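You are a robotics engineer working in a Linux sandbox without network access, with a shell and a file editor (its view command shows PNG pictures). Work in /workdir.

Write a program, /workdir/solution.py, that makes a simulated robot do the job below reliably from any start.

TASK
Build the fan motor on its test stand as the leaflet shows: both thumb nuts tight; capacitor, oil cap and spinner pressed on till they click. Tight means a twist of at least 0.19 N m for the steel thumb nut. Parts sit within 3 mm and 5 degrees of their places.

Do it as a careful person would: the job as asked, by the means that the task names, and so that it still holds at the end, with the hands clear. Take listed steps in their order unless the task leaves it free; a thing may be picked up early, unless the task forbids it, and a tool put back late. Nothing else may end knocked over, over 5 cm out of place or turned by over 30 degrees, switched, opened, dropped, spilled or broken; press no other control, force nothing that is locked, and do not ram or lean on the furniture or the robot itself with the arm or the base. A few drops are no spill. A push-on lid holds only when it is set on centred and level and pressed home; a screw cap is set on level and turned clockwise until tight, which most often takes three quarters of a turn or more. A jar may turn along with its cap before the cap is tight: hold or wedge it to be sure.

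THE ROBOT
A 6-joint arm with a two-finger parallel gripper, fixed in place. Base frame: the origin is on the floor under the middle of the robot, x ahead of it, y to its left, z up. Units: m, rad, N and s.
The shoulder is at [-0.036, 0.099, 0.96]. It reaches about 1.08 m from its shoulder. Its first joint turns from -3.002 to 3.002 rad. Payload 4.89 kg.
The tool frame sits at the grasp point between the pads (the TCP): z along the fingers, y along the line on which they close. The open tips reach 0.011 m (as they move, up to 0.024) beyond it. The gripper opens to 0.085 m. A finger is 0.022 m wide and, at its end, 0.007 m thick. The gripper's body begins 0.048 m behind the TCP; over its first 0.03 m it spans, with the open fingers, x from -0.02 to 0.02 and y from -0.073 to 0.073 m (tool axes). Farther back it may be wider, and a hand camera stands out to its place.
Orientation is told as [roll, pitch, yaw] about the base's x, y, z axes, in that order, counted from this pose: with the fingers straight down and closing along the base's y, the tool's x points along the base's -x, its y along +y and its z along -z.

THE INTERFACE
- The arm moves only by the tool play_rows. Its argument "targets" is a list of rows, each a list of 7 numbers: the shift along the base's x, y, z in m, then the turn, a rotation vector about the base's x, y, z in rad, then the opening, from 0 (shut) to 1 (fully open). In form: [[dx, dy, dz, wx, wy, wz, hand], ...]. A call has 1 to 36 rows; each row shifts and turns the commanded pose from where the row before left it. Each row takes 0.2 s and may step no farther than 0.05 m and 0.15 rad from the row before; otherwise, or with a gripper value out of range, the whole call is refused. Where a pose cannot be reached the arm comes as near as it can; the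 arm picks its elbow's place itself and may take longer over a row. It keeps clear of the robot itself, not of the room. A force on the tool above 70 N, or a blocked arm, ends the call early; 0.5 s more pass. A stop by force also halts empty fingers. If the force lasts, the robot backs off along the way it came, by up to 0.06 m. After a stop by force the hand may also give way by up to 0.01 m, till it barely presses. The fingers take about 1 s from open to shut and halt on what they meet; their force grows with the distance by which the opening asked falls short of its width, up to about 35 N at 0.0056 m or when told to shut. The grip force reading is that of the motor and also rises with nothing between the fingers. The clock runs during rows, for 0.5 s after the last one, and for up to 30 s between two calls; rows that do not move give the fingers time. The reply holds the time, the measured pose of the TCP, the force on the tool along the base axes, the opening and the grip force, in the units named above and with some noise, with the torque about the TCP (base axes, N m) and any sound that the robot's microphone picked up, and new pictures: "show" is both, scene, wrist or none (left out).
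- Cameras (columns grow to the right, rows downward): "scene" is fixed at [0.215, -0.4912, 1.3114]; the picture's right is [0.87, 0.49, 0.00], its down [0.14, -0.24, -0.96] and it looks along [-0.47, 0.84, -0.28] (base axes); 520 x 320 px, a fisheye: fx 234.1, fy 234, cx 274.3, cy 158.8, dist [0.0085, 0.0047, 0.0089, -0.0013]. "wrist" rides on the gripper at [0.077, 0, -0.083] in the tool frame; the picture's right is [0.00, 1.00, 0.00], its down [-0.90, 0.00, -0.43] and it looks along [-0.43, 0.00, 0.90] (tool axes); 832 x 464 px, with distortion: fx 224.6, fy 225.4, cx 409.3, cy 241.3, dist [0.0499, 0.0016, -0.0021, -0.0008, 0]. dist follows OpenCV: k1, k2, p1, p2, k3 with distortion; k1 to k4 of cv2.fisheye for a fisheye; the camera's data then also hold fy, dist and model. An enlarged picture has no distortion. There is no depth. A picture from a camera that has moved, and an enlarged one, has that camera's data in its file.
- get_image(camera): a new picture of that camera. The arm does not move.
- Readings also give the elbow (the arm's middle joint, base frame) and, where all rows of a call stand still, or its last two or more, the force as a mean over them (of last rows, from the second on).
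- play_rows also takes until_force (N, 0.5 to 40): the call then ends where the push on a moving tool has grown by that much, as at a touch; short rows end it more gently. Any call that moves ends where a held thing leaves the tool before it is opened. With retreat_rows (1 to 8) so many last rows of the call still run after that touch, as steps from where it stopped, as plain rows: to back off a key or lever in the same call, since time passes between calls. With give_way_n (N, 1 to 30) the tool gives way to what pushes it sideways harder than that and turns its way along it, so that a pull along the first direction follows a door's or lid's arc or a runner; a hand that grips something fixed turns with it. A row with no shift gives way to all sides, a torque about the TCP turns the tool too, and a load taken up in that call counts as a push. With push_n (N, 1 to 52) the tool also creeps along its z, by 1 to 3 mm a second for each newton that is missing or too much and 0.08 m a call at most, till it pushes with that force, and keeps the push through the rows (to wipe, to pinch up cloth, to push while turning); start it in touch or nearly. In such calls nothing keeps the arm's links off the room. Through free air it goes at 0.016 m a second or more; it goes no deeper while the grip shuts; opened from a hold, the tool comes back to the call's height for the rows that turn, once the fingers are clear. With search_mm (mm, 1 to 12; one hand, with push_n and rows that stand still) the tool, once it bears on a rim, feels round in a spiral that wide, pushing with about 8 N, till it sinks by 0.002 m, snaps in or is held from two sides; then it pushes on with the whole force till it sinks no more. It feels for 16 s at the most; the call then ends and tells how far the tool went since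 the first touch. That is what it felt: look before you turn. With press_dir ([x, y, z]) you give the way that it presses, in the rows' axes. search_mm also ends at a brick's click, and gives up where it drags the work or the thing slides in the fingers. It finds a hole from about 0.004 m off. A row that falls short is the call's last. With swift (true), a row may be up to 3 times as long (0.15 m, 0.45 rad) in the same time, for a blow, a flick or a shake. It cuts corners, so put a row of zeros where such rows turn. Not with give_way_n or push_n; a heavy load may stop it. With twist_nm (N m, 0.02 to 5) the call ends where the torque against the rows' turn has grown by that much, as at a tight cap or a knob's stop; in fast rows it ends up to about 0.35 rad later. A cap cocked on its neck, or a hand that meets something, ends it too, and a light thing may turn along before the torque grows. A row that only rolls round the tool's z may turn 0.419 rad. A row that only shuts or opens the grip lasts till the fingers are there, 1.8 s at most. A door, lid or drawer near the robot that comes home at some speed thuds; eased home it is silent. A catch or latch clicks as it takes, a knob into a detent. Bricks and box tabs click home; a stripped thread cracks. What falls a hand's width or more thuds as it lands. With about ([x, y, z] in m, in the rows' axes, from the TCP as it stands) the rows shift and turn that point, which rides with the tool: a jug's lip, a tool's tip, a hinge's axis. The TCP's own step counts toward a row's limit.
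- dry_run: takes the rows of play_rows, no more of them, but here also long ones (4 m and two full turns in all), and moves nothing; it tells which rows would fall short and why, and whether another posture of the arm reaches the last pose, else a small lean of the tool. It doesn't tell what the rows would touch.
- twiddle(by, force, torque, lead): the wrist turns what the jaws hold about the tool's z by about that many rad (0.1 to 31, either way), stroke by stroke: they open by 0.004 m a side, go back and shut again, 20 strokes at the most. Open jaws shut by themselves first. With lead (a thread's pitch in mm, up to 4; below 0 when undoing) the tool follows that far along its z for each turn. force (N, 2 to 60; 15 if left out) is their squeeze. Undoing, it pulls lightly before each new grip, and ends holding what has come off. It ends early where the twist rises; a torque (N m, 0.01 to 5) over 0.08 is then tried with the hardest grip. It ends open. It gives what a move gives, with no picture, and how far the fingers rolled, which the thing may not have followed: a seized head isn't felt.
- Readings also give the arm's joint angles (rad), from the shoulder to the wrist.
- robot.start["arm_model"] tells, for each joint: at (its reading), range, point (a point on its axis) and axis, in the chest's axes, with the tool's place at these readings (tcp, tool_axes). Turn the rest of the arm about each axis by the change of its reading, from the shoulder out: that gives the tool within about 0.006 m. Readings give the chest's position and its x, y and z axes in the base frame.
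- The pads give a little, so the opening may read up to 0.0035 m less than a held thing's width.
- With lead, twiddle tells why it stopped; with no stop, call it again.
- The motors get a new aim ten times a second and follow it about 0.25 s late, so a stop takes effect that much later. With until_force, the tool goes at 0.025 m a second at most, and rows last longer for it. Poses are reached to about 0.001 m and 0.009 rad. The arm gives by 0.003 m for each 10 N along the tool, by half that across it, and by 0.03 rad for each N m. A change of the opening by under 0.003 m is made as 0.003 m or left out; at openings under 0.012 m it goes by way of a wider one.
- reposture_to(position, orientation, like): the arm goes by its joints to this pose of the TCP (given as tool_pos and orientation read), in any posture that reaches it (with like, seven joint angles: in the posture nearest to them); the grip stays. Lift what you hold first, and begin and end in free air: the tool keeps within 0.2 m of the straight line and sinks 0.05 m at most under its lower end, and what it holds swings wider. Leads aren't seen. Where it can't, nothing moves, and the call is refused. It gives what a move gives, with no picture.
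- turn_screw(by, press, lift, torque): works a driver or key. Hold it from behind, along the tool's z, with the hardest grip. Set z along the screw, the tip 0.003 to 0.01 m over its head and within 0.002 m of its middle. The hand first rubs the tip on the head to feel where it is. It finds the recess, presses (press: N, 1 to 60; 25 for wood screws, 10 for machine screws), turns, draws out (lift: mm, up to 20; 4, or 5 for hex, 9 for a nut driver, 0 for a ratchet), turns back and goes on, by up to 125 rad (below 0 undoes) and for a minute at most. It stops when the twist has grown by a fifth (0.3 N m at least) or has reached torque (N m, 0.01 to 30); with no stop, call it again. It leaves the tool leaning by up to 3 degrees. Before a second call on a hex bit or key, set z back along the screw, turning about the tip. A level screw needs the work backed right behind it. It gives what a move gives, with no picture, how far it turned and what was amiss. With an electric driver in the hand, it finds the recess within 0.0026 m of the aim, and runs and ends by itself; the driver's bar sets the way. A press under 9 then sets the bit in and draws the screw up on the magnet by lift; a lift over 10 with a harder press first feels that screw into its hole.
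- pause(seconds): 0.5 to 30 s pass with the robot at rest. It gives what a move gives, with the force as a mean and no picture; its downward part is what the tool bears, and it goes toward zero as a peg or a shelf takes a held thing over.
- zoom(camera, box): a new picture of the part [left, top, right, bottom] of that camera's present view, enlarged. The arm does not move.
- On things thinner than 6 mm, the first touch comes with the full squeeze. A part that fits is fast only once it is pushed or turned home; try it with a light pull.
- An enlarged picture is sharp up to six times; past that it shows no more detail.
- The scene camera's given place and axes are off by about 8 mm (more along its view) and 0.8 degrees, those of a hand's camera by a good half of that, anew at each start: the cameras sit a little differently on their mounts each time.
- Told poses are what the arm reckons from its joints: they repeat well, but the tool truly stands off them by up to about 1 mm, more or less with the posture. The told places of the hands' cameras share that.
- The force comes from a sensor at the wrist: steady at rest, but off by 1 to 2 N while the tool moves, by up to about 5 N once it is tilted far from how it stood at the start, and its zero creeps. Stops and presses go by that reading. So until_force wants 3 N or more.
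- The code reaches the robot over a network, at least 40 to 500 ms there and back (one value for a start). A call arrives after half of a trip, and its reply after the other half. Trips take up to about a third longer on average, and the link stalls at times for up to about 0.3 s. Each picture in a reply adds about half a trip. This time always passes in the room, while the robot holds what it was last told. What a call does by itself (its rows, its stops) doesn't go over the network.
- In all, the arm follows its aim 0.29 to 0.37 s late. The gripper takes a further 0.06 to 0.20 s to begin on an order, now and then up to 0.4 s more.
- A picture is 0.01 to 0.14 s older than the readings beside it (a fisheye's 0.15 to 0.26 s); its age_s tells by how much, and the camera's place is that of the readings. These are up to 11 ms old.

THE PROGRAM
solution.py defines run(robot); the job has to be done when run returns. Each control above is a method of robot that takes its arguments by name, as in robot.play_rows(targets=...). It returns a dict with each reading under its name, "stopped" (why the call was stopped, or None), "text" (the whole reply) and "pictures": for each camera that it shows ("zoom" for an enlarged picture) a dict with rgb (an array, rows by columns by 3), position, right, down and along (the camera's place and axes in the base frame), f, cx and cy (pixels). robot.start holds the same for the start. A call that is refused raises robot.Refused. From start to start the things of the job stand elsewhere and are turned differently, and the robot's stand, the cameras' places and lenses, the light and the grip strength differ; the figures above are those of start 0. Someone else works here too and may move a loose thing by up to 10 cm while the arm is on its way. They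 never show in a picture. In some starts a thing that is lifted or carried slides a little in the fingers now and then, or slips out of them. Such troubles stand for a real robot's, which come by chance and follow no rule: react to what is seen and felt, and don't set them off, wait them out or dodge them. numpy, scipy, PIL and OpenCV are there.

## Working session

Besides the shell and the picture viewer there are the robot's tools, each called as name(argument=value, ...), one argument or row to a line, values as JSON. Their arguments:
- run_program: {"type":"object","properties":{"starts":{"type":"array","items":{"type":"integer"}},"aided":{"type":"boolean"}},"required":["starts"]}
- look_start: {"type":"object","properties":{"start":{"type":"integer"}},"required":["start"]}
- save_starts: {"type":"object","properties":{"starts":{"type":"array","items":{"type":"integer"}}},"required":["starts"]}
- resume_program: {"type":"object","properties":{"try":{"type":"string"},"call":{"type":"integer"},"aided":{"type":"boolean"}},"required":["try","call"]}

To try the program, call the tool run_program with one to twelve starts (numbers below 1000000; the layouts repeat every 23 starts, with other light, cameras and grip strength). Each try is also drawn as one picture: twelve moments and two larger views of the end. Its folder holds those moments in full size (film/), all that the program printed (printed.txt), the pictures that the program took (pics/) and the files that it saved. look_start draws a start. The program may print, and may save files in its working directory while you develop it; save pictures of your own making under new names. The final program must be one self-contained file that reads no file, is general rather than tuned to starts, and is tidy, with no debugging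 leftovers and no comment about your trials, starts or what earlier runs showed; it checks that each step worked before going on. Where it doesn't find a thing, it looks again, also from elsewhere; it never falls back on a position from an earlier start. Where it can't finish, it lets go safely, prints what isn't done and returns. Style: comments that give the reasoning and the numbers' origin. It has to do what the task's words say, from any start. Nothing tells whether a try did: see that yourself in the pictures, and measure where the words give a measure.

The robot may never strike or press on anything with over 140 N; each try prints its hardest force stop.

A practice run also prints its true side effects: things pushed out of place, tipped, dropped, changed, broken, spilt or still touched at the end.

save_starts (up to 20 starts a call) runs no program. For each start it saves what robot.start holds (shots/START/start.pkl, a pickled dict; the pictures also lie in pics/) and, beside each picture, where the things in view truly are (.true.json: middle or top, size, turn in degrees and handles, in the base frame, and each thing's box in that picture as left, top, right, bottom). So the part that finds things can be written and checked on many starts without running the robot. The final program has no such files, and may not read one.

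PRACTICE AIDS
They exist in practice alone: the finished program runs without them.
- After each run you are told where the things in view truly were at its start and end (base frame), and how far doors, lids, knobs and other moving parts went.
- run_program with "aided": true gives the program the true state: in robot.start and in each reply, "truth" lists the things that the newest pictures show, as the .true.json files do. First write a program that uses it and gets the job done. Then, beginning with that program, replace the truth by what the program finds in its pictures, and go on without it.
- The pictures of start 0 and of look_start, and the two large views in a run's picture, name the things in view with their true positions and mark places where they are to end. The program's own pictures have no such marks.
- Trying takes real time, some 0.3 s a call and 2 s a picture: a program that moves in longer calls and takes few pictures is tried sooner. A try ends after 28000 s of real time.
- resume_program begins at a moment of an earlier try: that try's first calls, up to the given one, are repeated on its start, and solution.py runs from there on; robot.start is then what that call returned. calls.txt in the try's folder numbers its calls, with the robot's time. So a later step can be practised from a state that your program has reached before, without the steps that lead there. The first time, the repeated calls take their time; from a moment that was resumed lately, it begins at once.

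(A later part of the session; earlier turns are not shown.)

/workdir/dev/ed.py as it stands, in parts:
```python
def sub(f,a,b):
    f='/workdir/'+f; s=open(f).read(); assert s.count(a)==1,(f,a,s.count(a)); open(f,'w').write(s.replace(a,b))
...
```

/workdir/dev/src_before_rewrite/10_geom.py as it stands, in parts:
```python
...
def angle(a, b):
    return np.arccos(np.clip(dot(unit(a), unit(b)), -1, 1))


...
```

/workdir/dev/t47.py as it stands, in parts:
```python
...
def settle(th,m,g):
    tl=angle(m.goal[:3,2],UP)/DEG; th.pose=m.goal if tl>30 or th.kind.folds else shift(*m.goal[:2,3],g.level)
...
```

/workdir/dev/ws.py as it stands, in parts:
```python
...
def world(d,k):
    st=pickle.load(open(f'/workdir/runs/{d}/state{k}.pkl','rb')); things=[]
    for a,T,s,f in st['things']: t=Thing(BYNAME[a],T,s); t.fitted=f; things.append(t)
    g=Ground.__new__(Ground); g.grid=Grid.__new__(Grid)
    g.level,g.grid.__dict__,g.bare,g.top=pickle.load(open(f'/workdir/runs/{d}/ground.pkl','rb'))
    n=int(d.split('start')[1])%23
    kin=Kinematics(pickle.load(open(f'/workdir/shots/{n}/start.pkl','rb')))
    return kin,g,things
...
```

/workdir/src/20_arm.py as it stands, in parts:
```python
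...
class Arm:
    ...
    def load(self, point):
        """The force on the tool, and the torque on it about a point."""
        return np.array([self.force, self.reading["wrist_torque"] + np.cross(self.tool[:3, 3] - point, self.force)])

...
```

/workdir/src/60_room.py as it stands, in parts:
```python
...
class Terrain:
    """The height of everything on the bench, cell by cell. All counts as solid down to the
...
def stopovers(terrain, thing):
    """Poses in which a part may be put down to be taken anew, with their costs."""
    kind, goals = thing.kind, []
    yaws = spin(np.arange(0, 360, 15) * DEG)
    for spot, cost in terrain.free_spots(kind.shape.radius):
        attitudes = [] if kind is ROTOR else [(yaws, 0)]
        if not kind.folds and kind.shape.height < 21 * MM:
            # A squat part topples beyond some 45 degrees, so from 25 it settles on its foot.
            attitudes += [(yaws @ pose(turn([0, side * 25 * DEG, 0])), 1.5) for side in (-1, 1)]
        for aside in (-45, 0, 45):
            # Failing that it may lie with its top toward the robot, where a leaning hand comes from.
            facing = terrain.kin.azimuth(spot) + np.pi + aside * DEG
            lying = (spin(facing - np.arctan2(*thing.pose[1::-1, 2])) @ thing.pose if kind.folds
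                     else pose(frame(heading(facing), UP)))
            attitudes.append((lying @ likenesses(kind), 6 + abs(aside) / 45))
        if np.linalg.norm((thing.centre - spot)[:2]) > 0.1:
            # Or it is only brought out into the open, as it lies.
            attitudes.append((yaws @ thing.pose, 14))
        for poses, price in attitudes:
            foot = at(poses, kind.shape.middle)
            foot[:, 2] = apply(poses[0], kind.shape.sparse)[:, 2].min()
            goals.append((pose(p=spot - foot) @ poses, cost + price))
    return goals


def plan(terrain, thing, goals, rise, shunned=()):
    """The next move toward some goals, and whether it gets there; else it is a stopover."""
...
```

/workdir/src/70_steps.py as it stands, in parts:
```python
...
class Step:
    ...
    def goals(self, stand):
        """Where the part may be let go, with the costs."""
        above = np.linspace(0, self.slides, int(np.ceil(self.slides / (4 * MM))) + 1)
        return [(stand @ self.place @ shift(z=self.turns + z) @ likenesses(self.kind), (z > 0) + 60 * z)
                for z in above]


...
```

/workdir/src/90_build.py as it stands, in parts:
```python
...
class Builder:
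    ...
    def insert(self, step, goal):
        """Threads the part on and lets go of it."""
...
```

```bash
cd /workdir && cat src/80_workplace.py src/85_carry.py
```

```text
# -------------------------------------------------------------- the workplace

def aimed(axes, point, distance, pitch, side=0.0):
    """The tool pose with these axes whose camera sees a point so far off, and so far from the
    tool's z toward the fingers and sideways."""
    return pose(axes, point - axes @ (distance * unit([-np.tan(pitch), np.tan(side), 1]) + CAMERA[:3, 3]))


class Workplace:
    """What is where on the bench, as the hand camera shows it, and the ways over it."""

    def __init__(self, robot):
        self.robot, self.arm = robot, Arm(robot)
        self.kin = self.arm.kin
        self.lens = robot.start["pictures"]["wrist"]
        self.mount_error, self.biases = np.eye(4), []
        # A first guess for a bench of the usual height; the calibration measures it.
        self.bench = self.kin.base[2] - 0.2
        self.things = []
        self.cast = self.ground = self.stand = self.mapped = None

    def others(self, thing):
        return [other for other in self.things if other is not thing]

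    def loose(self, kind=None):
        return [t for t in self.things if not (t.fitted or t.kind.fixed) and kind in (None, t.kind)]

    def terrain(self, without=None):
        state = [thing.pose.tobytes() for thing in self.others(without)]
        if self.mapped is None or self.mapped[0] != state:
            self.mapped = state, Terrain(self.kin, self.ground, self.others(without))
        return self.mapped[1]

    def route(self, goal, load=(), without=None):
        """Three legs to a pose: up, across and down, as low as hand and load can go. A part that
        slips from the fingers then has no long fall."""
        def column(T, top):
            rises = np.linspace(0, top - T[2, 3], int((top - T[2, 3]) / 0.025) + 2)
            return self.kin.drawn_in(pose(p=np.outer(rises, UP)) @ T, min(0.006, self.kin.solve(T)[1]))

        terrain, here = self.terrain(without), self.arm.tool
        lots = [(np.vstack([ANY_HAND.lots[2][0], ANY_HAND.fingers.cover(10 * MM), *load]), 2)]
        for top in max(here[2, 3], goal[2, 3]) + np.arange(0, 0.3, 0.015):
            up, down = column(here, top), column(goal, top)[::-1]
            across = np.vstack([up[-1:], self.kin.between(up[-1], down[0], 0.015, 0.06)])
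            if (terrain.room(shift(z=-0.006) @ across, lots) == 4).all():
                break
        return [leg[1:] if np.ptp(leg, axis=0).max() > 0.1 * MM else [] for leg in (up, [up[-1], down[0]], down)]

    def travel(self, goal, opening=FULL_OPENING):
        """Takes the empty hand to a pose in free air. The fingers move once they are clear."""
        arm = self.arm
        for _ in range(3):
            up, across, down = self.route(goal)
            if arm.follow(*up):
                if opening != arm.opening:
                    arm.grip(opening)
                if arm.follow(*across) and arm.follow(*down):
                    return
        raise Mishap("the arm stopped on its way: " + arm.reading["stopped"])

    def snap(self, point, radius):
        """An enlarged picture of a ball."""
        lens, size = self.lens, np.array(self.lens["rgb"].shape[1::-1])
        due = self.arm.tool @ CAMERA
        q = at(inv(due), point)
        flat = q[:2] / q[2]
        middle = flat * (1 + lens["dist"][0] * flat @ flat) * lens["f"] + (lens["cx"], lens["cy"])
        half = size * np.clip(lens["f"] * radius / q[2] / size[1], 1 / 12, 0.48)
        middle = np.clip(middle, half, size - half)
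        reply = self.robot.zoom(camera="wrist", box=[float(v) for v in (*(middle - half), *(middle + half))])
        picture, gap = reply["pictures"]["zoom"], round(self.arm.width / MM)
        # The camera's told pose is the steadier one, but it stands off the tool's by about 1 mm
        # and 2 mrad in the base frame. The mean over all pictures takes that out.
        told = told_pose(picture)
        self.biases.append([(told - due)[:3, 3], rotvec((told @ inv(due))[:3, :3])])
        offset, skew = np.mean(self.biases, 0)
        told = pose(turn(-skew) @ told[:3, :3], told[:3, 3] - offset)
        return View(picture, told, self.mount_error, [(hand_of(gap, gap).fingers, told @ inv(CAMERA))])

    def look(self, point, radius, distance, count=2, target=None):
        """Views of a ball from as different sides as reach, room and clear sight allow."""
        azimuth = self.kin.azimuth(point)
        poses = np.array([aimed(tool_axes(azimuth + yaw * DEG, lean * DEG, azimuth), point, distance + more,
                                pitch * DEG, side * DEG)
                          for yaw in (-70, -35, 0, 35, 70) for lean in (0, 15, 30) for more in (0, 0.07)
                          for pitch in (-4, 11) for side in (-28, 0, 28)])
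        sights = (poses @ CAMERA)[:, :3, 3] - point
        cost = self.terrain().rate(shift(z=-0.015) @ poses, ANY_HAND.lots, 0.03)
        cost += 15 * np.linalg.norm(sights, axis=1) + np.linalg.norm(poses[:, :3, 3] - self.arm.tool[:3, 3], axis=1)
        if target is not None:
            # Only what stands well beside the target counts as being in the way.
            lines = point + unit(sights)[:, None] * np.arange(0.015, 0.2, 0.003)[:, None]
            terrain = self.terrain(target)
            cost += 0.4 * np.minimum((terrain.limits[1][terrain.index(lines)] > lines[..., 2]).sum(1), 8)
        if not np.isfinite(cost).any():
            raise Mishap("the camera cannot be brought to look there")
        spread = 7 * np.minimum(angle(sights[:, None], sights), 45 * DEG)
        chosen = list(np.unravel_index((cost[:, None] + cost - spread).argmin(), spread.shape))
        while len(chosen) < count:
            chosen.append((cost - 2 * spread[chosen].min(0)).argmin())
        views = []
        while chosen:
            chosen.sort(key=lambda k: -np.linalg.norm(poses[k] - self.arm.tool))
            self.travel(poses[chosen.pop()])
            views.append(self.snap(point, radius))
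        return views

    def spot(self, radius, azimuth):
        return self.kin.base * [1, 1, 0] + radius * heading(azimuth) + self.bench * UP

    def overlook(self, T, point, radius):
        """A view from a pose that is higher than anything on the bench."""
        if self.ground:
            self.travel(self.kin.drawn_in(T))
        else:
            self.arm.follow(self.kin.drawn_in(T))
        return self.snap(point, radius)

    def face_stand(self):
        """The azimuth of the stand, from wide views to either side of where the arm starts."""
        first, best = self.kin.azimuth(self.arm.tool[:3, 3]), (0, None)
        for azimuth in first + np.array([0, -35, 35, -70, 70]) * DEG:
            T = pose(tool_axes(azimuth, 10 * DEG), self.spot(0.56, azimuth) + 0.39 * UP)
            view = self.overlook(T, at(T @ CAMERA, UP), 0.92)
            best = max(best, spot_stand(view, self.bench), key=lambda found: found[0])
            if best[0] > 0.45:
                break
        if best[0] < 0.2:
            raise Mishap("the test stand is nowhere to be seen")
        return self.kin.azimuth(best[1])

    def sweep(self, azimuth, span=35 * DEG, outward=0.0):
        """Views along three arcs, which cover all of the bench that the arm reaches."""
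        views = []
        for radius, lean, pitch, distance, count, way in (
                (0.6, 0, 3, 0.37, 5, 1), (0.745, 4, 7, 0.38, 6, -1), (0.89, 17, 10, 0.41, 7, 1)):
            for a in azimuth + way * np.linspace(-span, span, count):
                point = self.spot(radius + outward, a)
                T = aimed(tool_axes(a, lean * DEG), point, distance, pitch * DEG)
                views.append(self.overlook(T, point, 0.42 * distance))
        return views

    def calibration_views(self, point, azimuth):
        """Views of one place with the hand turned and leant every way."""
        poses = [aimed(tool_axes(azimuth + yaw * DEG, lean * DEG, azimuth + toward * DEG),
                       point, 0.33 if lean > 0 else 0.31, 5 * DEG) for yaw, lean, toward in (
            (100, 0, 0), (55, 35, 55), (0, -15, 0), (0, 35, 0), (-55, 35, -55), (-100, 0, 0))]
        return [self.overlook(T, point, 0.135) for T in poses]

    def survey(self):
        """Calibrates the camera and finds stand, boards and kit; if need be, anew from other places."""
        for aside in np.array([0, 6, -6]) * DEG:
            with suppress(Mishap):
                azimuth = self.face_stand() + aside
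                views = self.sweep(azimuth) + self.calibration_views(self.spot(0.71, azimuth), azimuth)
                cast = cast_by_bench([view.rgb for view in views])
                mount_error, bench = calibrate(views, [paints(v.rgb, cast)["bench"] for v in views], self.bench)
                self.stand = Search(views, bench, cast).slab(STAND)
                if self.stand:
                    break
        else:
            raise Trouble("the test stand was not found")
        self.mount_error, self.bench, self.cast = mount_error, bench, cast_by_stand(views, self.stand.pose)
        search = Search(views, self.bench, self.cast, [self.stand])
        search.complete([(board, 1) for board in BOARDS])
        search.complete(KIT)
        self.things, self.ground = search.known, Ground(self.kin, search, self.stand.centre)

    def take_stock(self):
        """Looks closer at doubtful parts, and for missing ones: the hand must keep clear of them
        long before their turn. What is not found now is sought again then."""
        for thing in self.loose():
            if thing.support < thing.kind.clear and not self.confirm(thing):
                self.things.remove(thing)
        for kind, count in KIT:
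            for _ in range(count - len(self.loose(kind))):
                with suppress(Trouble):
                    self.seek(kind)

    def seek(self, kind, near=None):
        """Looks for a part that is not where it was: round about, then over all the bench."""
        azimuth = self.kin.azimuth(self.stand.centre)
        for views_of, stray in ((lambda: self.look(near * [1, 1, 0] + self.bench * UP, 0.17, 0.34, 4), 0.3),
                                (lambda: self.sweep(azimuth), 0.25),
                                (lambda: self.sweep(azimuth, 48 * DEG, -0.04), 0.5))[near is None:]:
            for thing in Search(views_of(), self.bench, self.cast, self.things, stray, kind).find(kind, 1, True):
                self.things.append(thing)
                if self.confirm(thing):
                    return thing
                self.things.remove(thing)
        raise Trouble(f"no {kind.name} was found")

    def close_views(self, thing, count):
        shape = thing.kind.shape
        return self.look(at(thing.pose, shape.middle), shape.radius + 0.022, 0.19 + shape.radius / 2, count, thing)

    def confirm(self, thing):
        """Measures a loose part from close by; tells whether it is still there."""
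        kind = thing.kind
        views = self.close_views(thing, 3 if kind.vague > 5 * DEG else 2)
        search = Search(views, self.bench, self.cast, self.others(thing), sought=kind)
        found = search.recognise(kind, thing.centre, [], [thing.pose])
        if found is None or found.support < kind.clear:
            found = search.recognise(kind, thing.centre, np.vstack(kind.tilts), [thing.pose])
        if found:
            thing.pose, thing.support = found.pose, found.support
        return found is not None

    def track(self, thing):
        """A loose part as it lies now, wherever it has got to."""
        if thing in self.things and self.confirm(thing):
            return thing
        self.things = self.others(thing)
        return self.seek(thing.kind, thing.centre)

    def fit_stand(self, views):
        T, support = fit_edges(STAND.shape, self.stand.pose, views, 3 * MM, FLAT,
                               screens(self.stand.centre, 0.1, self.others(self.stand)))
        # The fan's blades are no screens, yet they hide some two fifths of the stand's edges.
        under_fan = any(t.kind is FAN and np.linalg.norm((t.centre - T[:3, 3])[:2]) < 0.05 for t in self.things)
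        return T, support / (0.6 if under_fan else 1)

    def move_stand(self, T):
        """The stand is not fixed to the bench; all that is fitted goes with it."""
        for thing in self.things:
            if thing.fitted:
                thing.pose = T @ inv(self.stand.pose) @ thing.pose
        self.stand.pose = T

    def inspect(self, height=0.0):
        """Views of the motor about a height; they tell anew where the stand is, and the end of the shaft."""
        for _ in range(3):
            views = self.look(at(self.stand.pose, np.clip(height, 0.06, 0.095) * UP), 0.1, 0.25)
            T, support = self.fit_stand(views)
            if support > 0.7 * STAND.clear:
                break
            found = Search(self.look(self.stand.centre, 0.21, 0.42, 4), self.bench, self.cast).slab(STAND)
            self.move_stand((found or self.stand).pose)
        else:
            raise Trouble("the test stand cannot be made out")
        self.move_stand(T)
        for rotor in (t for t in self.things if t.fitted and t.kind is ROTOR):
            rotor.pose = self.fit_rotor(views, rotor).pose
        return views

    def fit_rotor(self, views, rotor):
        """Until the upper bearing is in, the rotor leans in the lower one by up to 4 degrees."""
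        pivot = at(self.stand.pose @ ROTOR_STEP.place, 0.01 * UP)
        hiding, fits = screens(pivot, 0.1, self.others(rotor)), []
        for lean in (0 * UP, *(2.4 * DEG * heading(np.arange(6) * np.pi / 3))):
            T = pose(turn(lean), pivot) @ shift(z=-0.01)
            play = play_of(ROTOR.shape, T, pivot, np.diag([0.4, 0.4, 2]) * MM, 3 * DEG * np.eye(3)[:2])
            fits.append(Thing(ROTOR, *fit_edges(ROTOR.shape, T, views, 3 * MM, play, hiding)))
        return max(fits, key=lambda fit: fit.support)


# ------------------------------------------------------------------- carrying

def stillness(shape, before, after):
    """The share of a held part's edges that two (view, pose) sights show in the same place."""
    edges, found = visible_edges(before[0], shape, before[1]), []
    if len(edges[0]) < 8:
        return 0.0
    for view, T in (before, after):
        points, pixels, normals, length = outline_in(view, T, *edges)
        scale = view.scale(points)
        off, clear = nearest_edge(view, pixels, normals, int(1 * MM * scale.mean()) + 1)
        found.append((off / scale, clear))
    (first, clear), (second, still_clear) = found
    # Between the pads a part can only move up or down in the picture. An edge that has faded
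    # tells little, since light and background change on the way.
    weight = clear * length * abs(normals[:, 1])
    return weight @ (still_clear * (abs(first - second) < 0.3 * MM)) / max(weight @ (0.8 * still_clear + 0.2), 1e-9)


class Carrier:
    """Takes a part, carries it, and keeps track of how it sits between the fingers."""

    def __init__(self, work):
        self.work, self.arm = work, work.arm
        self.thing = self.move = self.sight = None
        self.held = None    # the part's pose in the tool frame, while there is one

    @property
    def part(self):
        return self.arm.tool @ self.held

    def take(self, thing, move):
        """Grips a part and lifts it."""
        work, arm, kind, grip = self.work, self.arm, thing.kind, move.grip
        grasp = inv(move.start) @ move.pick
        work.travel(pose(p=0.028 * way_out(move.pick)) @ move.start @ grasp, grip.opening)
        # A last look, since someone may have moved it meanwhile.
        view = work.snap(at(thing.pose, kind.shape.middle), kind.shape.radius + 0.012)
        play = play_of(kind.shape, move.start, thing.centre, np.diag([1, 1, 0.1]) * MM, [0.5 * DEG * UP])
        T, support = fit_edges(kind.shape, move.start, [view], 2 * MM, play,
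                               screens(thing.centre, kind.shape.radius, work.others(thing)))
        if support < 0.55 * min(thing.support, kind.clear) or np.linalg.norm((T - move.start)[:3, 3]) > 2.5 * MM:
            raise Mishap(f"the {kind.name} is not where it was")
        self.thing, self.move, self.sight = thing, move, None
        arm.follow(T @ grasp, step=0.004, until_force=6)
        if np.linalg.norm((arm.tool - T @ grasp)[:3, 3]) > 2.5 * MM:
            self.give_up("the fingers met something")
        arm.grip(grip.shut)
        if not self.holding or arm.width > grip.width + 2.5 * MM:
            self.give_up("the fingers did not close on it as they should")
        # The pads centre and square the part; along them it stays where it lay.
        self.held = inv(grasp)
        self.held[[0, 2], 3] += (inv(arm.tool) @ T @ grasp)[[0, 2], 3]
        if not self.see_hold():
            self.give_up("it cannot be made out between the fingers")
        # No part weighs near 15 N; a pull as great is one that is caught.
        if not self.carry([shift(z=0.03) @ arm.tool], 0.005, until_force=15):
            self.give_up("it does not come free")

    @property
    def holding(self):
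        grip = self.move.grip
        return self.arm.width > max(grip.shut + 0.5 * MM, grip.width - 5.5 * MM, grip.width / 2)

    def let_go(self):
        """Opens the fingers and draws them off the part."""
        arm = self.arm
        if self.held is not None:
            self.thing.pose, self.held = self.part, None
        arm.grip(self.move.grip.opening)
        arm.follow(pose(p=0.02 * way_out(arm.tool)) @ arm.tool, step=0.008)

    def give_up(self, why):
        self.let_go()
        raise Mishap(f"{self.thing.kind.name}: {why}")

    def check(self):
        if not self.holding:
            self.give_up("it slipped out of the fingers")

    def carry(self, stations, step=0.03, **options):
        """Follows stations with the part; tells whether the arm went all the way."""
        went = self.arm.follow(*stations, step=step, **options)
        self.check()
        return went

    def bring(self, goal):
        """Carries the part to a pose in free air; tells whether it can be made out there."""
        load = [apply(self.held, self.thing.kind.shape.sparse)]
        target = self.arm.kin.drawn_in(goal @ inv(self.held), 0.003)
        for _ in range(3):
            if all(self.carry(leg) for leg in self.work.route(target, load, self.thing)):
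                return self.see_hold()
        raise Mishap("the arm stopped on its way: " + self.arm.reading["stopped"])

    def see_hold(self):
        """Measures how the part sits between the pads; tells whether it could be made out.

        One view tells little about depth, so the part counts as lying where the grasp put it
        unless the picture has changed or fits badly. Only then may it have slid or turned.
        """
        kind, grip = self.thing.kind, self.move.grip
        view = self.work.snap(at(self.part, kind.shape.middle), kind.shape.radius + 0.014)
        tool, squash = view.told @ inv(CAMERA), grip.squash(self.arm.width)
        start, pivot = tool @ self.held @ squash, at(tool, [0, 0, tip_reach(grip.width) - 5 * MM])
        (x, y, z), down = tool[:3, :3].T, -way_out(tool)
        if self.sight and stillness(kind.shape, self.sight, (view, start)) > 0.5:
            return True

        def fit(slide, pitch, shifts, turns):
            T = pose(turn(pitch * DEG * y), pivot + slide * MM * down) @ shift(*-pivot) @ start
            turns = np.array(turns + [2 * T[:3, 2]] * (not grip.length)) * DEG
            return fit_edges(kind.shape, T, [view], 2.5 * MM,
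                             play_of(kind.shape, T, pivot, np.array([0.3 * y, *shifts]) * MM, turns))

        support = 0
        if not self.sight:
            lay_askew = angle(self.move.start[:3, 2], UP) > 1e-3
            T, support = fit(0, 0, [0.4 * x, 0.3 * z], [(2.5 if lay_askew else 0.7) * y, 0.7 * x])
        if support < 0.5 * kind.clear:
            # A plain slide under its weight is likelier than a turn, which has to fit clearly better.
            slid = [fit(slide, 0, [0.2 * x, 2 * down], [y, x]) for slide in (0, 3, 6, 9, 13)]
            turned = [fit(slide, pitch, [x, z, 2 * down], [5 * y, 3 * x])
                      for slide in (0, 3, 6, 10) for pitch in (0, -8, 8, -18, 18)]
            T, support = max(slid + [(T, support - 0.08) for T, support in turned], key=lambda found: found[1])
        if support > 0.45 * kind.clear:
            self.held, self.sight = inv(tool) @ T @ inv(squash), (view, T)
        return support > 0.45 * kind.clear

    def set_down(self, goal):
        """Puts the part down on the bench, by touch."""
        self.bring(shift(z=0.015) @ goal)
        self.carry([shift(z=0.008) @ goal @ inv(self.held)], 0.002, until_force=4)
        self.arm.lower((self.part - goal)[2, 3] + 2 * MM, 3.5)
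        self.let_go()

    def put_away(self):
        """Frees the hand of a part that it still holds: on bare bench, or else where it came from."""
        if self.held is not None:
            terrain, self.thing.pose = self.work.terrain(self.thing), self.part
            choices = [(12, self.move.start)]
            for poses, price in stopovers(terrain, self.thing):
                tools = poses @ inv(self.held)
                cost = price + terrain.rate(tools, self.move.grip.hand.lots, 0.03) + 12 * abs(tools[:, 2, 1])
                choices.append((cost.min(), poses[cost.argmin()]))
            self.set_down(min(choices, key=lambda choice: choice[0])[1])
```

```bash
cd /workdir && cat src/90_build.py; cat dev/t47.py; cat dev/wrap.py
```

```text
# ------------------------------------------------------------------- building

DOWN = [0.0, 0.0, -1.0]
TIGHT = 0.21    # N m: the 0.19 asked for, and the noise of the wrist's sensor


class Builder:
    """Fits the parts, one step at a time."""

    def __init__(self, robot):
        self.work = Workplace(robot)
        self.arm, self.carrier = self.work.arm, Carrier(self.work)

    def feel(self, rest):
        """Rubs the part round a spiral with a push of 4 N, till it sinks or is held from the side;
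        tells whether it did. rest is the force that the wrist reads in free air."""
        arm, start = self.arm, self.arm.tool[:3, 3]
        # Steps and turns are 0.5 mm apart, the play of the closest fits, out to 3 mm.
        sweep = np.sqrt(4 * np.pi * np.arange(111))
        steps = np.diff(0.5 * MM * sweep[:, None] / (2 * np.pi) * heading(sweep), axis=0)
        for lot in np.split(steps, 22):
            # The robot's push goes by the wrist's reading, from which it takes off the part's weight.
            arm.play([arm.row(step) for step in lot], push_n=float(4 + max(rest[2], -0.5)), press_dir=DOWN)
            self.carrier.check()
            if start[2] - arm.tool[2, 3] > 1.2 * MM or np.linalg.norm((arm.force - rest)[:2]) > 5:
                return True
        return False

    def sink(self, goal, height, rest):
        """Lowers the part to a height above its goal, feeling for the way where it meets a rim.
        Tells whether it got there."""
        def left():
            return (self.carrier.part - goal)[2, 3] - height

        arm, searches = self.arm, 0
        while left() > 2.5 * MM:
            before = left()
            aside = (arm.force - rest) * [1, 1, 0]
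            if np.linalg.norm(aside) > 2.5:
                arm.play([arm.row(aside / STIFFNESS)])
            arm.lower(before + 1 * MM, 3.5)
            self.carrier.check()
            if before - left() < 1 * MM:
                searches += 1
                if searches > 4 or not self.feel(rest):
                    return False
        return True

    def beside(self, kind, home):
        """How far beside a place the top of the uppermost fitted part of a kind was seen:
        the play of all the fits below it adds up to a millimetre and more."""
        tops = [at(thing.pose, kind.shape.height * UP) for thing in self.work.things
                if thing.fitted and thing.kind is kind]
        return (max(tops, key=lambda top: top[2]) - home[:3, 3]) * [1, 1, 0] if tops else np.zeros(3)

    def insert(self, step, goal):
        """Threads the part on and lets go of it."""
        arm, work, carrier = self.arm, self.work, self.carrier
        home = work.stand.pose @ step.place
        entry = step.rise - (goal - home)[2, 3]
        above = pose(p=self.beside(ROTOR if step.on_shaft else step.guide, home) + entry * UP) @ goal
        goal = pose(p=self.beside(step.guide, home)) @ goal
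        if not carrier.bring(shift(z=0.012) @ above):
            raise Mishap(f"{step.kind.name}: it cannot be made out between the fingers")
        carrier.thing.pose = carrier.part
        T, support = work.fit_stand([work.snap(at(work.stand.pose, 0.03 * UP), 0.11)])
        if support < 0.35 * STAND.clear or np.linalg.norm((T - work.stand.pose)[:3, 3]) > 2 * MM:
            carrier.put_away()
            work.inspect()
            raise Mishap("the test stand is not where it was")
        # The joints stick by up to 0.5 mm; the second approach takes out what the first leaves.
        for clearance in (0.008, 0.004):
            carrier.carry([shift(z=clearance) @ above @ inv(carrier.held)], 0.002, until_force=4)
        # A catch begins to resist up to 3 mm above home.
        rest, floor = arm.force, 3 * MM * step.clicks
        if not self.sink(goal, max(entry - 0.012, floor), rest) and (carrier.part - above)[2, 3] > -3 * MM:
            arm.nudge(0.012 * UP)
            raise Mishap(f"{step.kind.name}: it does not go on")
        if np.linalg.norm((goal - above)[:2, 3]) > 0.4 * MM:
            # Once it is over the end of the shaft, the part draws the shaft upright.
            arm.nudge((goal - carrier.part)[:3, 3] * [1, 1, 0])
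        if self.sink(goal, floor, rest):
            if step.clicks:
                self.push_home((carrier.part - goal)[2, 3], (12, 30))
            else:
                arm.lower(max((carrier.part - goal)[2, 3] + 1 * MM, 0.5 * MM), 3.5)
        carrier.let_go()

    def push_home(self, depth, forces):
        """Pushes down ever harder until something clicks."""
        arm, clicks, floor = self.arm, self.arm.clicks, self.arm.tool[2, 3] - depth
        for force in forces:
            if arm.clicks == clicks:
                arm.lower(max(arm.tool[2, 3] - floor, 0) + force / STIFFNESS + 2 * MM, force)

    def press(self, thing, height, forces):
        """Presses a part down by a height with the finger tips, 12 mm apart: astride stud or shaft."""
        arm, work = self.arm, self.work
        # A leaning hand presses with the lower edge of its tips, 11 mm from their middle.
        tips = [pose(turn([0, np.pi + lean, 0])) @ shift(11 * MM * np.sign(lean), 0, -tip_reach(0))
                for lean in np.arange(-40, 41, 10) * DEG]
        tops = thing.pose @ spin(np.arange(24) * 15 * DEG) @ shift(z=thing.kind.shape.height)
        poses = (tops[:, None] @ np.array(tips)).reshape(-1, 4, 4)
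        # Room is judged with the fingers a little wider, as they need no margin toward the shaft.
        cost = work.terrain(thing).rate(shift(z=-height) @ poses, hand_of(16, 16).lots, height + 0.02)
        if np.isfinite(cost).any():
            work.travel(shift(z=0.01) @ poses[cost.argmin()], 12 * MM)
            arm.lower(0.012, 3.5)
            self.push_home(height, forces)
            arm.nudge(0.02 * UP)

    def stroke(self, nut, home):
        """The tool poses of the best clockwise stroke that shaft, stack and reach leave room for.

        The nut's rim has twelve flats and closing pads turn it to the nearest, so a stroke is
        a whole number of flats, in four rows each.
        """
        grasps, costs = (v[:480] for v in NUT_GRIP.grasps)
        poses = home @ spin(-np.arange(48) * 7.5 * DEG)[:, None] @ grasps
        rates = self.work.terrain(nut).rate(poses, NUT_GRIP.hand.lots, 0.02) + costs
        strokes = []
        for count in (5, 9, 13, 17):
            worst = np.max([np.roll(rates, -k, 0) for k in range(count)], 0) + 40 / count
            first, k = np.unravel_index(worst.argmin(), worst.shape)
            strokes.append((worst[first, k], np.roll(poses[:, k], -first, 0)[:count]))
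        cost, poses = min(strokes, key=lambda stroke: stroke[0])
        if not np.isfinite(cost):
            raise Trouble("there is no room to turn the thumb nut")
        return poses

    def screw(self, nut, step, height):
        """Runs a nut down from a height; tells whether it has twice borne the twist asked for.

        The wrist's zero shifts by 0.1 N m as a leaning hand swings round, so the twist is read at
        rest: as what the torque falls by when the fingers open at the end of a stroke.
        """
        arm, home = self.arm, self.work.stand.pose @ step.place
        poses, stiff, proofs = self.stroke(nut, home), 0, 0
        self.work.travel(shift(z=0.025) @ poses[0], NUT_GRIP.opening)
        arm.follow(poses[0], step=0.004, until_force=6)
        # The thread's pitch is 1 mm; three turns more leave room for strokes that slip.
        for _ in range(int((height / MM + 3) * 48 / (len(poses) - 1))):
            free = arm.force
            arm.grip(NUT_GRIP.shut)
            pull = arm.force - free
            if abs(arm.width - NUT_GRIP.width) > 3 * MM:
                break
            # On a tight nut the pads slip over the rim's corners, which limits the twist. It peaks
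            # once for each flat, so from then on the strokes end at changing places.
            stroke = poses[:len(poses) - stiff % 4]
            went = arm.play(arm.rows(stroke[1:], stroke[0]))
            loaded = arm.load(home[:3, 3])
            arm.grip(NUT_GRIP.opening)
            force, torque = loaded - arm.load(home[:3, 3])
            if torque[2] >= TIGHT:
                proofs += 1
            elif stiff or proofs or torque[2] > TIGHT / 3:
                stiff += 1
            if proofs == 2 or not went:
                break
            # The stud's pull on the shut fingers tells which way the stroke is off centre.
            poses = pose(p=0.4 * (pull + force) * [1, 1, 0] / STIFFNESS) @ poses
            arm.play(arm.rows(poses[len(stroke) - 2::-1], stroke[-1]) + [arm.row()])
        arm.grip(NUT_GRIP.opening)
        arm.nudge(0.025 * UP)
        return proofs == 2

    def seat(self, thing, step):
        """Looks at the motor. Tells how far above its place a part sits, or None if it is
        beside the place, askew or not to be seen."""
        kind, work = thing.kind, self.work
        views = work.inspect(step.place[2, 3])
        homes = work.stand.pose @ step.place @ (spin(np.arange(24) * 15 * DEG) if kind is FAN else likenesses(kind))
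        home = min(homes, key=lambda T: angle(T[:3, 0], thing.pose[:3, 0]))
        hiding = screens(home[:3, 3], 0.06, work.others(thing))

        def on_axis(views):
            starts = home @ pose(p=np.outer(np.arange(0, step.turns + 4 * MM, 3 * MM), UP))
            fits = [work.fit_rotor(views, thing)] if kind is ROTOR else [Thing(kind, *fit_edges(
                kind.shape, T, views, 3 * MM, play_of(kind.shape, T, T[:3, 3], 2 * MM * np.eye(3), 2 * DEG * np.eye(3)),
                hiding)) for T in starts]
            return max(fits, key=lambda fit: fit.support)

        best = on_axis(views)
        if best.support < 0.8 * kind.clear:
            views = work.look(at(home, kind.core + step.rise / 3 * UP), kind.shape.radius + 0.015 + step.rise / 2,
                              0.22, 3, thing)
            best, search = on_axis(views), Search(views, work.bench, work.cast, work.others(thing), sought=kind)
            for height in np.arange(0, step.rise + 0.01, 0.01):
                rival = search.match(kind, at(home, kind.core + height * UP), [(0, 45 * DEG)], views)
                if rival and rival.support > max(best.support + 0.05, 0.7 * kind.clear):
                    best = rival
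        if best.support < 0.55 * kind.clear:
            return None
        thing.pose, thing.support = best.pose, best.support
        off = inv(home) @ best.pose
        askew = max(angle(off[:3, 2], UP), np.arcsin(abs(off[1, 0])) if kind.folds == 2 else 0)
        return off[2, 3] if np.hypot(*off[:2, 3]) < 3.5 * MM and askew < 6 * DEG else None

    def finish(self, thing, step, clicks):
        """Screws or presses home a part that lies at its place, and checks it. Tells whether it
        is home; if not, it has to be taken anew. clicks is their count before the step."""
        fast = False
        for tries in range(4):
            height = self.seat(thing, step)
            fast = fast or step.clicks and self.arm.clicks > clicks
            if height is None or height > step.turns + 0.02:
                break
            # Heights are seen to about 1 mm.
            if abs(height) < 2 * MM and (fast or not (step.turns or step.clicks)):
                return True
            if tries == 3 and abs(height) < 1.2 * MM:
                print(f"the {step.kind.name} is at its place, but nothing has shown that it is fast")
                return True
            if step.turns and tries < 3:
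                fast = self.screw(thing, step, max(height, 0))
            elif step.clicks and tries < 3:
                self.press(thing, max(height, 0), (12, 30, 40))
            elif not step.kind.folds and tries == 0:
                self.press(thing, max(height, 0), (6,))
            else:
                break
        if fast:
            raise Trouble(f"the {step.kind.name} is fast, but not seen at its place")
        return False

    def planned(self, thing, step, shunned=()):
        work = self.work
        return plan(work.terrain(thing), thing, step.goals(work.stand.pose), step.rise - step.turns + 0.008, shunned)

    def choose(self, step):
        """The loose part that is easiest to fit in a step."""
        def effort(thing):
            move, arrives = self.planned(thing, step)
            return move.cost + 10 * (not arrives) if move else np.inf

        loose = self.work.loose(step.kind) or [self.work.seek(step.kind)]
        return min(loose, key=effort) if len(loose) > 1 else loose[0]

    def convey(self, thing, step, shunned):
        """Takes a part to its place, or to a stopover on the way. A grasp that fails is shunned."""
        move, arrives = self.planned(thing, step, shunned)
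        if move is None:
            raise Trouble(f"the {step.kind.name} cannot be gripped where it lies")
        try:
            self.carrier.take(thing, move)
            if arrives:
                self.insert(step, move.goal)
            else:
                self.carrier.set_down(move.goal)
        except Mishap:
            shunned.append(move.pick)
            raise

    def fit(self, step):
        """Does one step. Every round starts from what is seen, so it also mends what went wrong
        in the round before; even a part that slipped out may have fallen into its place."""
        thing, shunned, clicks = self.choose(step), [], self.arm.clicks
        for _ in range(10):
            try:
                self.carrier.put_away()
                place = at(self.work.stand.pose, step.place[:3, 3])
                if np.linalg.norm((thing.centre - place)[:2]) < 0.05 and self.finish(thing, step, clicks):
                    thing.fitted = True
                    return
                thing = self.work.track(thing)
                self.convey(thing, step, shunned)
            except Mishap as mishap:
                print(f"{mishap}; trying again")
        raise Trouble(f"the {step.kind.name} could not be fitted")

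    def withdraw(self):
        """Puts down what the hand holds and takes it well clear of the work."""
        for _ in range(3):
            with suppress(Mishap):
                self.carrier.put_away()
                azimuth = self.arm.kin.azimuth(self.work.stand.centre)
                self.work.travel(pose(tool_axes(azimuth), self.work.spot(0.55, azimuth) + 0.3 * UP))
                return


def run(robot):
    builder, done = Builder(robot), 0
    try:
        builder.work.survey()
        builder.work.take_stock()
        builder.work.inspect()
        for step in STEPS:
            builder.fit(step)
            done += 1
            print(f"{step.kind.name} fitted")
    except (Trouble, Mishap, robot.Refused) as trouble:
        print(f"stopped: {trouble}. Not done: " + ", ".join(step.kind.name for step in STEPS[done:]))
    if builder.work.ground:
        builder.withdraw()
"""drop parts anywhere; follow the chain of stopovers"""
from ws import *
def scatter(rng,d,k):
    kin,g,things=world(d,k); step=STEPS[k]; th=[t for t in things if t.kind is step.kind and not t.fitted][0]
    ter=Terrain(kin,g,[t for t in things if t is not th]); kind=th.kind; c0=th.centre
    tilt=rng.choice([0,180,90] if kind not in(FELT,FAN,STATOR,ROTOR) else [90] if kind is ROTOR else [0,180])*DEG
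    for _ in range(300):
        T=spin(rng.uniform(0,7))@pose(turn([tilt,0,0]))
        c=c0+rng.uniform(0,.4)*(things[0].centre-c0)+.09*np.sqrt(rng.uniform())*heading(rng.uniform(0,7)); T=shift(*(c-at(T,kind.shape.middle)))@T
        P=apply(T,kind.shape.skin); h=ter.top.ravel()[ter.index(P)]; T=shift(z=(h-P[:,2]).max())@T; P=apply(T,kind.shape.skin)
        low=P[:,2]<P[:,2].min()+1.5*MM
        if np.mean(P[low,2]-h[low]<2*MM)>.8 and P[:,2].min()<g.level+.035: th.pose=T; return kin,g,things,th,ter,step,tilt
def settle(th,m,g):
    tl=angle(m.goal[:3,2],UP)/DEG; th.pose=m.goal if tl>30 or th.kind.folds else shift(*m.goal[:2,3],g.level)
if __name__=='__main__':
    rng=np.random.default_rng(int(sys.argv[1])); t0=time.time(); runs=['025_start%d'%n for n in (2,19,6,7,8)]+['024_start%d'%n for n in (1,3,5)]; bad=[]
    while time.time()-t0<float(sys.argv[2]):
        d,k=rng.choice(runs),rng.integers(17); r=scatter(rng,d,k)
        if r is None: continue
        kin,g,things,th,ter,step,tilt=r; t1=time.time(); S=things[0].pose; T0=th.pose; out=[]; rr=np.linalg.norm((th.centre-kin.base)[:2])
        for a in range(5):
            m,direct=plan(ter,th,step.goals(S),step.rise-step.turns+.008)
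            out.append('None' if m is None else 'c%.0f(%.0f>%.0f)t%.0f'%(m.cost,angle(m.pick[:3,2],-UP)/DEG,angle(m.place[:3,2],-UP)/DEG,angle(m.goal[:3,2],UP)/DEG))
            if direct: break
            settle(th,m,g)
        ok=direct and m is not None
        print('OK ' if ok else 'BAD',d[9:],k,th.kind.name.split()[-1],'tilt%.0f r%.2f'%(tilt/DEG,rr),*out,'%.0fs'%(time.time()-t1),flush=True)
        if not ok: bad.append((d,k,T0)); pickle.dump(bad,open('cal/bad%s.pkl'%sys.argv[1],'wb'))


# ---- dev tracing
import pickle as _pk, time as _tm, traceback as _tb, os as _os, resource as _rs
np.set_printoptions(precision=2, suppress=True, linewidth=220)
_LOG=[]; _T=open('trace.txt','w'); _B=[]; _N0=[0]; _TRUTH=[None]
_NAMES={'test stand':'test stand','capacitor':'capacitor','rubber mount':'mount','red bracket':'red rear','bearing':'sleeve bearing','felt ring':'felt ring','stator':'wound stator','rotor':'cage rotor','spacer':'spacer','silver bracket':'silver front','thumb nut':'thumb nut','oil cap':'oil cap','fan blade':'fan blade','spinner':'spinner'}
def _say(*a): print(*a,file=_T,flush=True)
def _n(): return len(_LOG)+_N0[0]
class _Rec:
    def __init__(s,r): s._r=r; s.start=r.start; s.Refused=r.Refused
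    def __getattr__(s,name):
        def call(**kw):
            r=getattr(s._r,name)(**kw); c=dict(r)
            if c.get('pictures'): c['pictures']={k:{a:b for a,b in p.items() if a!='rgb'} for k,p in c['pictures'].items()}
            _LOG.append((name,kw,c)); o={k[:5]:round(v,2) for k,v in kw.items() if k not in('targets','box','camera','press_dir')}
            if name=='zoom': _TRUTH[0]=r.get('truth')
            else:
                ex=[l[:60] for l in r['text'].split('\n') if l.startswith(('heard','the tool went'))]
                if o.get('until') in (3.5,12,30,40) or 'push_' in o or 'twist' in o or r['stopped'] or ex:
                    b=_B[0]; b.arm.reading,keep=r,b.arm.reading; P=b.arm.tool; b.arm.reading=keep
                    if b.work.stand: P=inv(b.work.stand.pose)@P@(b.carrier.held if b.carrier.held is not None else shift(z=.0244))
                    _say('    #%d t%.0f'%(_n(),r['clock']),*['%s=%g'%kv for kv in o.items()],P[:3,3]/MM,'F',np.array(r['force']),'Tz%.2f w%.1f'%(r['wrist_torque'][2],r['width']/MM),*ex,(r['stopped'] or '')[:70])
            return r
        return call
def _pz(T,S=None):
    if S is not None: T=inv(S)@T
    return '%s tilt%.1f yaw%.1f'%(T[:3,3]/MM,angle(T[:3,2],UP)/DEG,np.arctan2(T[1,0],T[0,0])/DEG)
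def _tr(kind,T):
    c=[t for t in _TRUTH[0] or [] if _NAMES[kind.name] in t['name']]
    if not c: return ''
    m=at(T,kind.shape.middle); t=min(c,key=lambda t:np.linalg.norm(t['centre']-m))
    return '| true d%s tilt %s (est %.0f)'%(np.round((t['centre']-m)/MM,1),t.get('tilt'),angle(T[:3,2],UP)/DEG)
def _hook(cls,name,after):
    f=getattr(cls,name)
    def g(s,*a,**k):
        t=_tm.process_time(); pre=getattr(s,'held',None); pre=None if pre is None else pre.copy(); n=len(_FE)
        try: r=f(s,*a,**k)
        except Exception as e: _say('  #%d %s raised %r'%(_n(),name,e)); raise
        _say('  #%d %s %s cpu%.0f'%(_n(),name,after(s,a,r,pre,_FE[n:]),_tm.process_time()-t)); return r
    setattr(cls,name,g)
_FE=[]; _fe=fit_edges; _ST=[]; _st=stillness
def fit_edges(*a,**k):
    r=_fe(*a,**k); _FE.append(r[1]); return r
def stillness(*a):
    r=_st(*a); _ST.append(r); return r
_hook(Workplace,'survey',lambda s,a,r,p,f:'bench %.4f cast %s\n'%(s.bench,s.cast)+'\n'.join('     %s s%.2f %s'%(t.kind.name,t.support,_pz(t.pose)) for t in s.things))
_hook(Workplace,'confirm',lambda s,a,r,p,f:'%s %s s%.2f %s %s'%(a[0].kind.name,r,a[0].support,_pz(a[0].pose),_tr(a[0].kind,a[0].pose)))
_hook(Workplace,'seek',lambda s,a,r,p,f:a[0].name)
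_hook(Workplace,'fit_stand',lambda s,a,r,p,f:'v%d s%.2f %s'%(len(a[0]),r[1],_pz(r[0],s.stand.pose)))
_hook(Workplace,'fit_rotor',lambda s,a,r,p,f:'tip %s s%.2f %s'%(at(inv(s.stand.pose)@r.pose,.12*UP)/MM,r.support,_tr(ROTOR,r.pose)))
_hook(Carrier,'take',lambda s,a,r,p,f:'c%.1f w%.1f/%.1f ff%.0f phi%.0f pick%.0f place%.0f goal %s last look s%.2f'%(a[1].cost,a[1].grip.width/MM,s.arm.width/MM,s.arm.reading['finger_force'],angle(s.held[:3,2],-UP)/DEG,angle(a[1].pick[:3,2],-UP)/DEG,angle(a[1].place[:3,2],-UP)/DEG,_pz(a[1].goal,s.work.stand.pose),f[0]))
_hook(Carrier,'see_hold',lambda s,a,r,p,f:'%s still%s s%s moved %s %s %s'%(r,'%.2f'%_ST.pop() if _ST else '-','%.2f/%.2f'%(f[0],max(f)) if f else '-',(at(s.held,s.thing.kind.shape.middle)-at(p,s.thing.kind.shape.middle))/MM,rotvec(s.held[:3,:3]@p[:3,:3].T)/DEG,_tr(s.thing.kind,s.part)))
_HOLDS=[]; _sh=Carrier.see_hold
def _sh2(s):
    pre=s.held.copy(); first=s.sight is None; r=_sh(s)
    _HOLDS.append(dict(call=_n(),first=first,pre=pre,post=s.held.copy(),grip=GRIPS.index(s.move.grip),start=s.move.start,ok=r)); _pk.dump(_HOLDS,open('holds.pkl','wb')); return r
Carrier.see_hold=_sh2
_hook(Carrier,'set_down',lambda s,a,r,p,f:_pz(s.thing.pose))
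_hook(Builder,'seat',lambda s,a,r,p,f:'%s %s s%.2f %s %s'%(a[0].kind.name,None if r is None else '%.1f'%(r/MM),a[0].support,_pz(a[0].pose,s.work.stand.pose),_tr(a[0].kind,a[0].pose)))
_hook(Builder,'stroke',lambda s,a,r,p,f:'%d deg, lean %.0f'%(7.5*len(r)-7.5,angle(r[0][:3,2],-UP)/DEG))
_hook(Builder,'insert',lambda s,a,r,p,f:'')
_LD=[]; _ld=Arm.load
def _ld2(s,p): r=_ld(s,p); _LD.append(r); return r
Arm.load=_ld2
def _tw():
    t=' '.join('%d'%round(100*(a-b)[1,2]) for a,b in zip(_LD[::2],_LD[1::2])); _LD.clear(); return t
_hook(Builder,'screw',lambda s,a,r,p,f:'%s twists %s'%(r,_tw()))
_hook(Builder,'press',lambda s,a,r,p,f:'')
_hook(Builder,'fit',lambda s,a,r,p,f:'DONE %s t%.0f mem%d'%(a[0].kind.name,s.arm.reading['clock'],_rs.getrusage(0).ru_maxrss/1e3))
_KINDS={k.name:k for k in (STAND,*BOARDS,*(k for k,_ in KIT))}
_fit=Builder.fit
def _f(s,step):
    w=s.work; k=STEPS.index(step); _say('STEP %d %s at call %d'%(k,step.kind.name,_n()))
    if k==0 or not _os.path.exists('ground.pkl'):
        g=w.ground; _pk.dump((g.level,g.grid.__dict__,g.bare,g.top),open('ground.pkl','wb'))
    _pk.dump(dict(call=_n(),step=k,opening=s.arm.opening,things=[(t.kind.name,t.pose,t.support,t.fitted) for t in w.things],
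        work={a:getattr(w,a) for a in('biases','mount_error','bench','cast')},lens=dict(w.lens,rgb=w.lens['rgb'].shape)),open('state%d.pkl'%k,'wb'))
    return _fit(s,step)
Builder.fit=_f
_init=Builder.__init__
def _i(s,r): _init(s,r); _B.append(s)
Builder.__init__=_i
def _restore(robot,d,k):
    st=_pk.load(open(f'{d}/state{k}.pkl','rb')); robot.start=dict(robot.start,pictures={'wrist':dict(st['lens'],rgb=np.zeros(st['lens']['rgb'],np.uint8))})
    b=Builder(robot); w=b.work; w.__dict__.update(st['work']); b.arm.opening=st['opening']; _N0[0]=st['call']
    for nm,T,su,fi in st['things']: t=Thing(_KINDS[nm],T,su); t.fitted=fi; w.things.append(t)
    w.stand=w.things[0]; g=w.ground=Ground.__new__(Ground); g.grid=Grid.__new__(Grid)
    g.level,g.grid.__dict__,g.bare,g.top=_pk.load(open(f'{d}/ground.pkl','rb'))
    return b
_run=run
def run(robot):
    try:
        if robot.start['clock']>1:
            d,k,*last=open('/workdir/dev/resume.txt').read().split(); b=_restore(_Rec(robot),'/workdir/runs/'+d,int(k))
            try:
                for step in STEPS[int(k):int(last[0])+1 if last else None]: b.fit(step)
            except (Trouble,Mishap) as e: print('stopped',e)
            b.withdraw()
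        else: _run(_Rec(robot))
    except Exception: _say(_tb.format_exc()); raise
    finally: _pk.dump((dict(robot.start),_LOG),open('log.pkl','wb'))
```

```bash
cd /workdir && cat dev/ed.py && python3 - <<'E'
import sys; sys.path.insert(0,'dev')
from ed import *
sub('src/60_room.py','''            # Or it is only brought out into the open, as it lies.
            attitudes.append((yaws @ thing.pose, 14))''','''            # As a last resort it is only brought out into the open, as it lies.
            attitudes.append((yaws @ thing.pose, 30))''')
E
./build.sh dev/wrap.py; cd dev; export OMP_NUM_THREADS=1 OPENBLAS_NUM_THREADS=1; head -20 ws.py; cat > t48.py <<'E'
from t47 import *
for d,k,T0 in pickle.load(open('cal/bad%s.pkl'%sys.argv[1],'rb')):
    kin,g,things=world(d,k); step=STEPS[k]; th=[t for t in things if t.kind is step.kind and not t.fitted][0]
    if th.kind.folds: continue
    ter=Terrain(kin,g,[t for t in things if t is not th]); th.pose=T0; S=things[0].pose; out=[]; t1=time.time(); tilt=angle(T0[:3,2],UP)
    for a in range(5):
        m,direct=plan(ter,th,step.goals(S),step.rise-step.turns+.008)
        out.append('None' if m is None else 'c%.0f(%.0f>%.0f)t%.0f'%(m.cost,angle(m.pick[:3,2],-UP)/DEG,angle(m.place[:3,2],-UP)/DEG,angle(m.goal[:3,2],UP)/DEG))
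        if direct: break
        settle(th,m,g)
    print('OK ' if direct and m is not None else 'BAD',d[9:],k,th.kind.name.split()[-1],'tilt%.0f'%(tilt/DEG),*out,'%.0fs'%(time.time()-t1),flush=True)
E
timeout 250 python3 t48.py 3 & timeout 250 python3 t48.py 4; wait
```

```text
def sub(f,a,b):
    f='/workdir/'+f; s=open(f).read(); assert s.count(a)==1,(f,a,s.count(a)); open(f,'w').write(s.replace(a,b))
def cut(f,a,b,new):
    """replace from marker a up to (not including) marker b"""
    f='/workdir/'+f; s=open(f).read(); assert s.count(a)==1,(f,a,s.count(a)); i=s.index(a); j=len(s) if b is None else s.index(b,i+1); open(f,'w').write(s[:i]+new+s[j:])
"""a run's world at a step"""
from st import *
BYNAME.update({b.name:b for b in BOARDS})
def world(d,k):
    st=pickle.load(open(f'/workdir/runs/{d}/state{k}.pkl','rb')); things=[]
    for a,T,s,f in st['things']: t=Thing(BYNAME[a],T,s); t.fitted=f; things.append(t)
    g=Ground.__new__(Ground); g.grid=Grid.__new__(Grid)
    g.level,g.grid.__dict__,g.bare,g.top=pickle.load(open(f'/workdir/runs/{d}/ground.pkl','rb'))
    n=int(d.split('start')[1])%23
    kin=Kinematics(pickle.load(open(f'/workdir/shots/{n}/start.pkl','rb')))
    return kin,g,things
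def hmap(ter,c,r,size=800):
    im=cv2.applyColorMap(np.uint8(255*np.sqrt(np.clip((ter.top-ter.ground.level)/.15,0,1))),cv2.COLORMAP_JET)
    k=size/(2*r/ter.grid.cell); o=ter.grid.cells(c)-size/2/k
    return cv2.warpAffine(im,k*np.c_[np.eye(2),-o],(size,size),flags=cv2.INTER_NEAREST),lambda p:(ter.grid.cells(p)-o)*k
def desc(m):
    if m is None: return 'None'
    G=inv(m.start)@m.pick
    return 'c%.1f w%.0f phi%.0f pick %.0f place %.0f'%(m.cost,m.grip.width/MM,angle(G[:3,2],-UP)/DEG,angle(m.pick[:3,2],-UP)/DEG,angle(m.place[:3,2],-UP)/DEG)
if __name__=='__main__':
OK  19 10 nut tilt180 c21(60>30)t90 c5(35>55)t0 3s
OK  1 10 nut tilt180 c21(60>30)t90 c5(35>55)t0 4s
OK  2 11 nut tilt180 c21(60>30)t90 c5(35>55)t0 3s
OK  8 11 nut tilt180 c21(60>30)t90 c5(35>55)t0 4s
```

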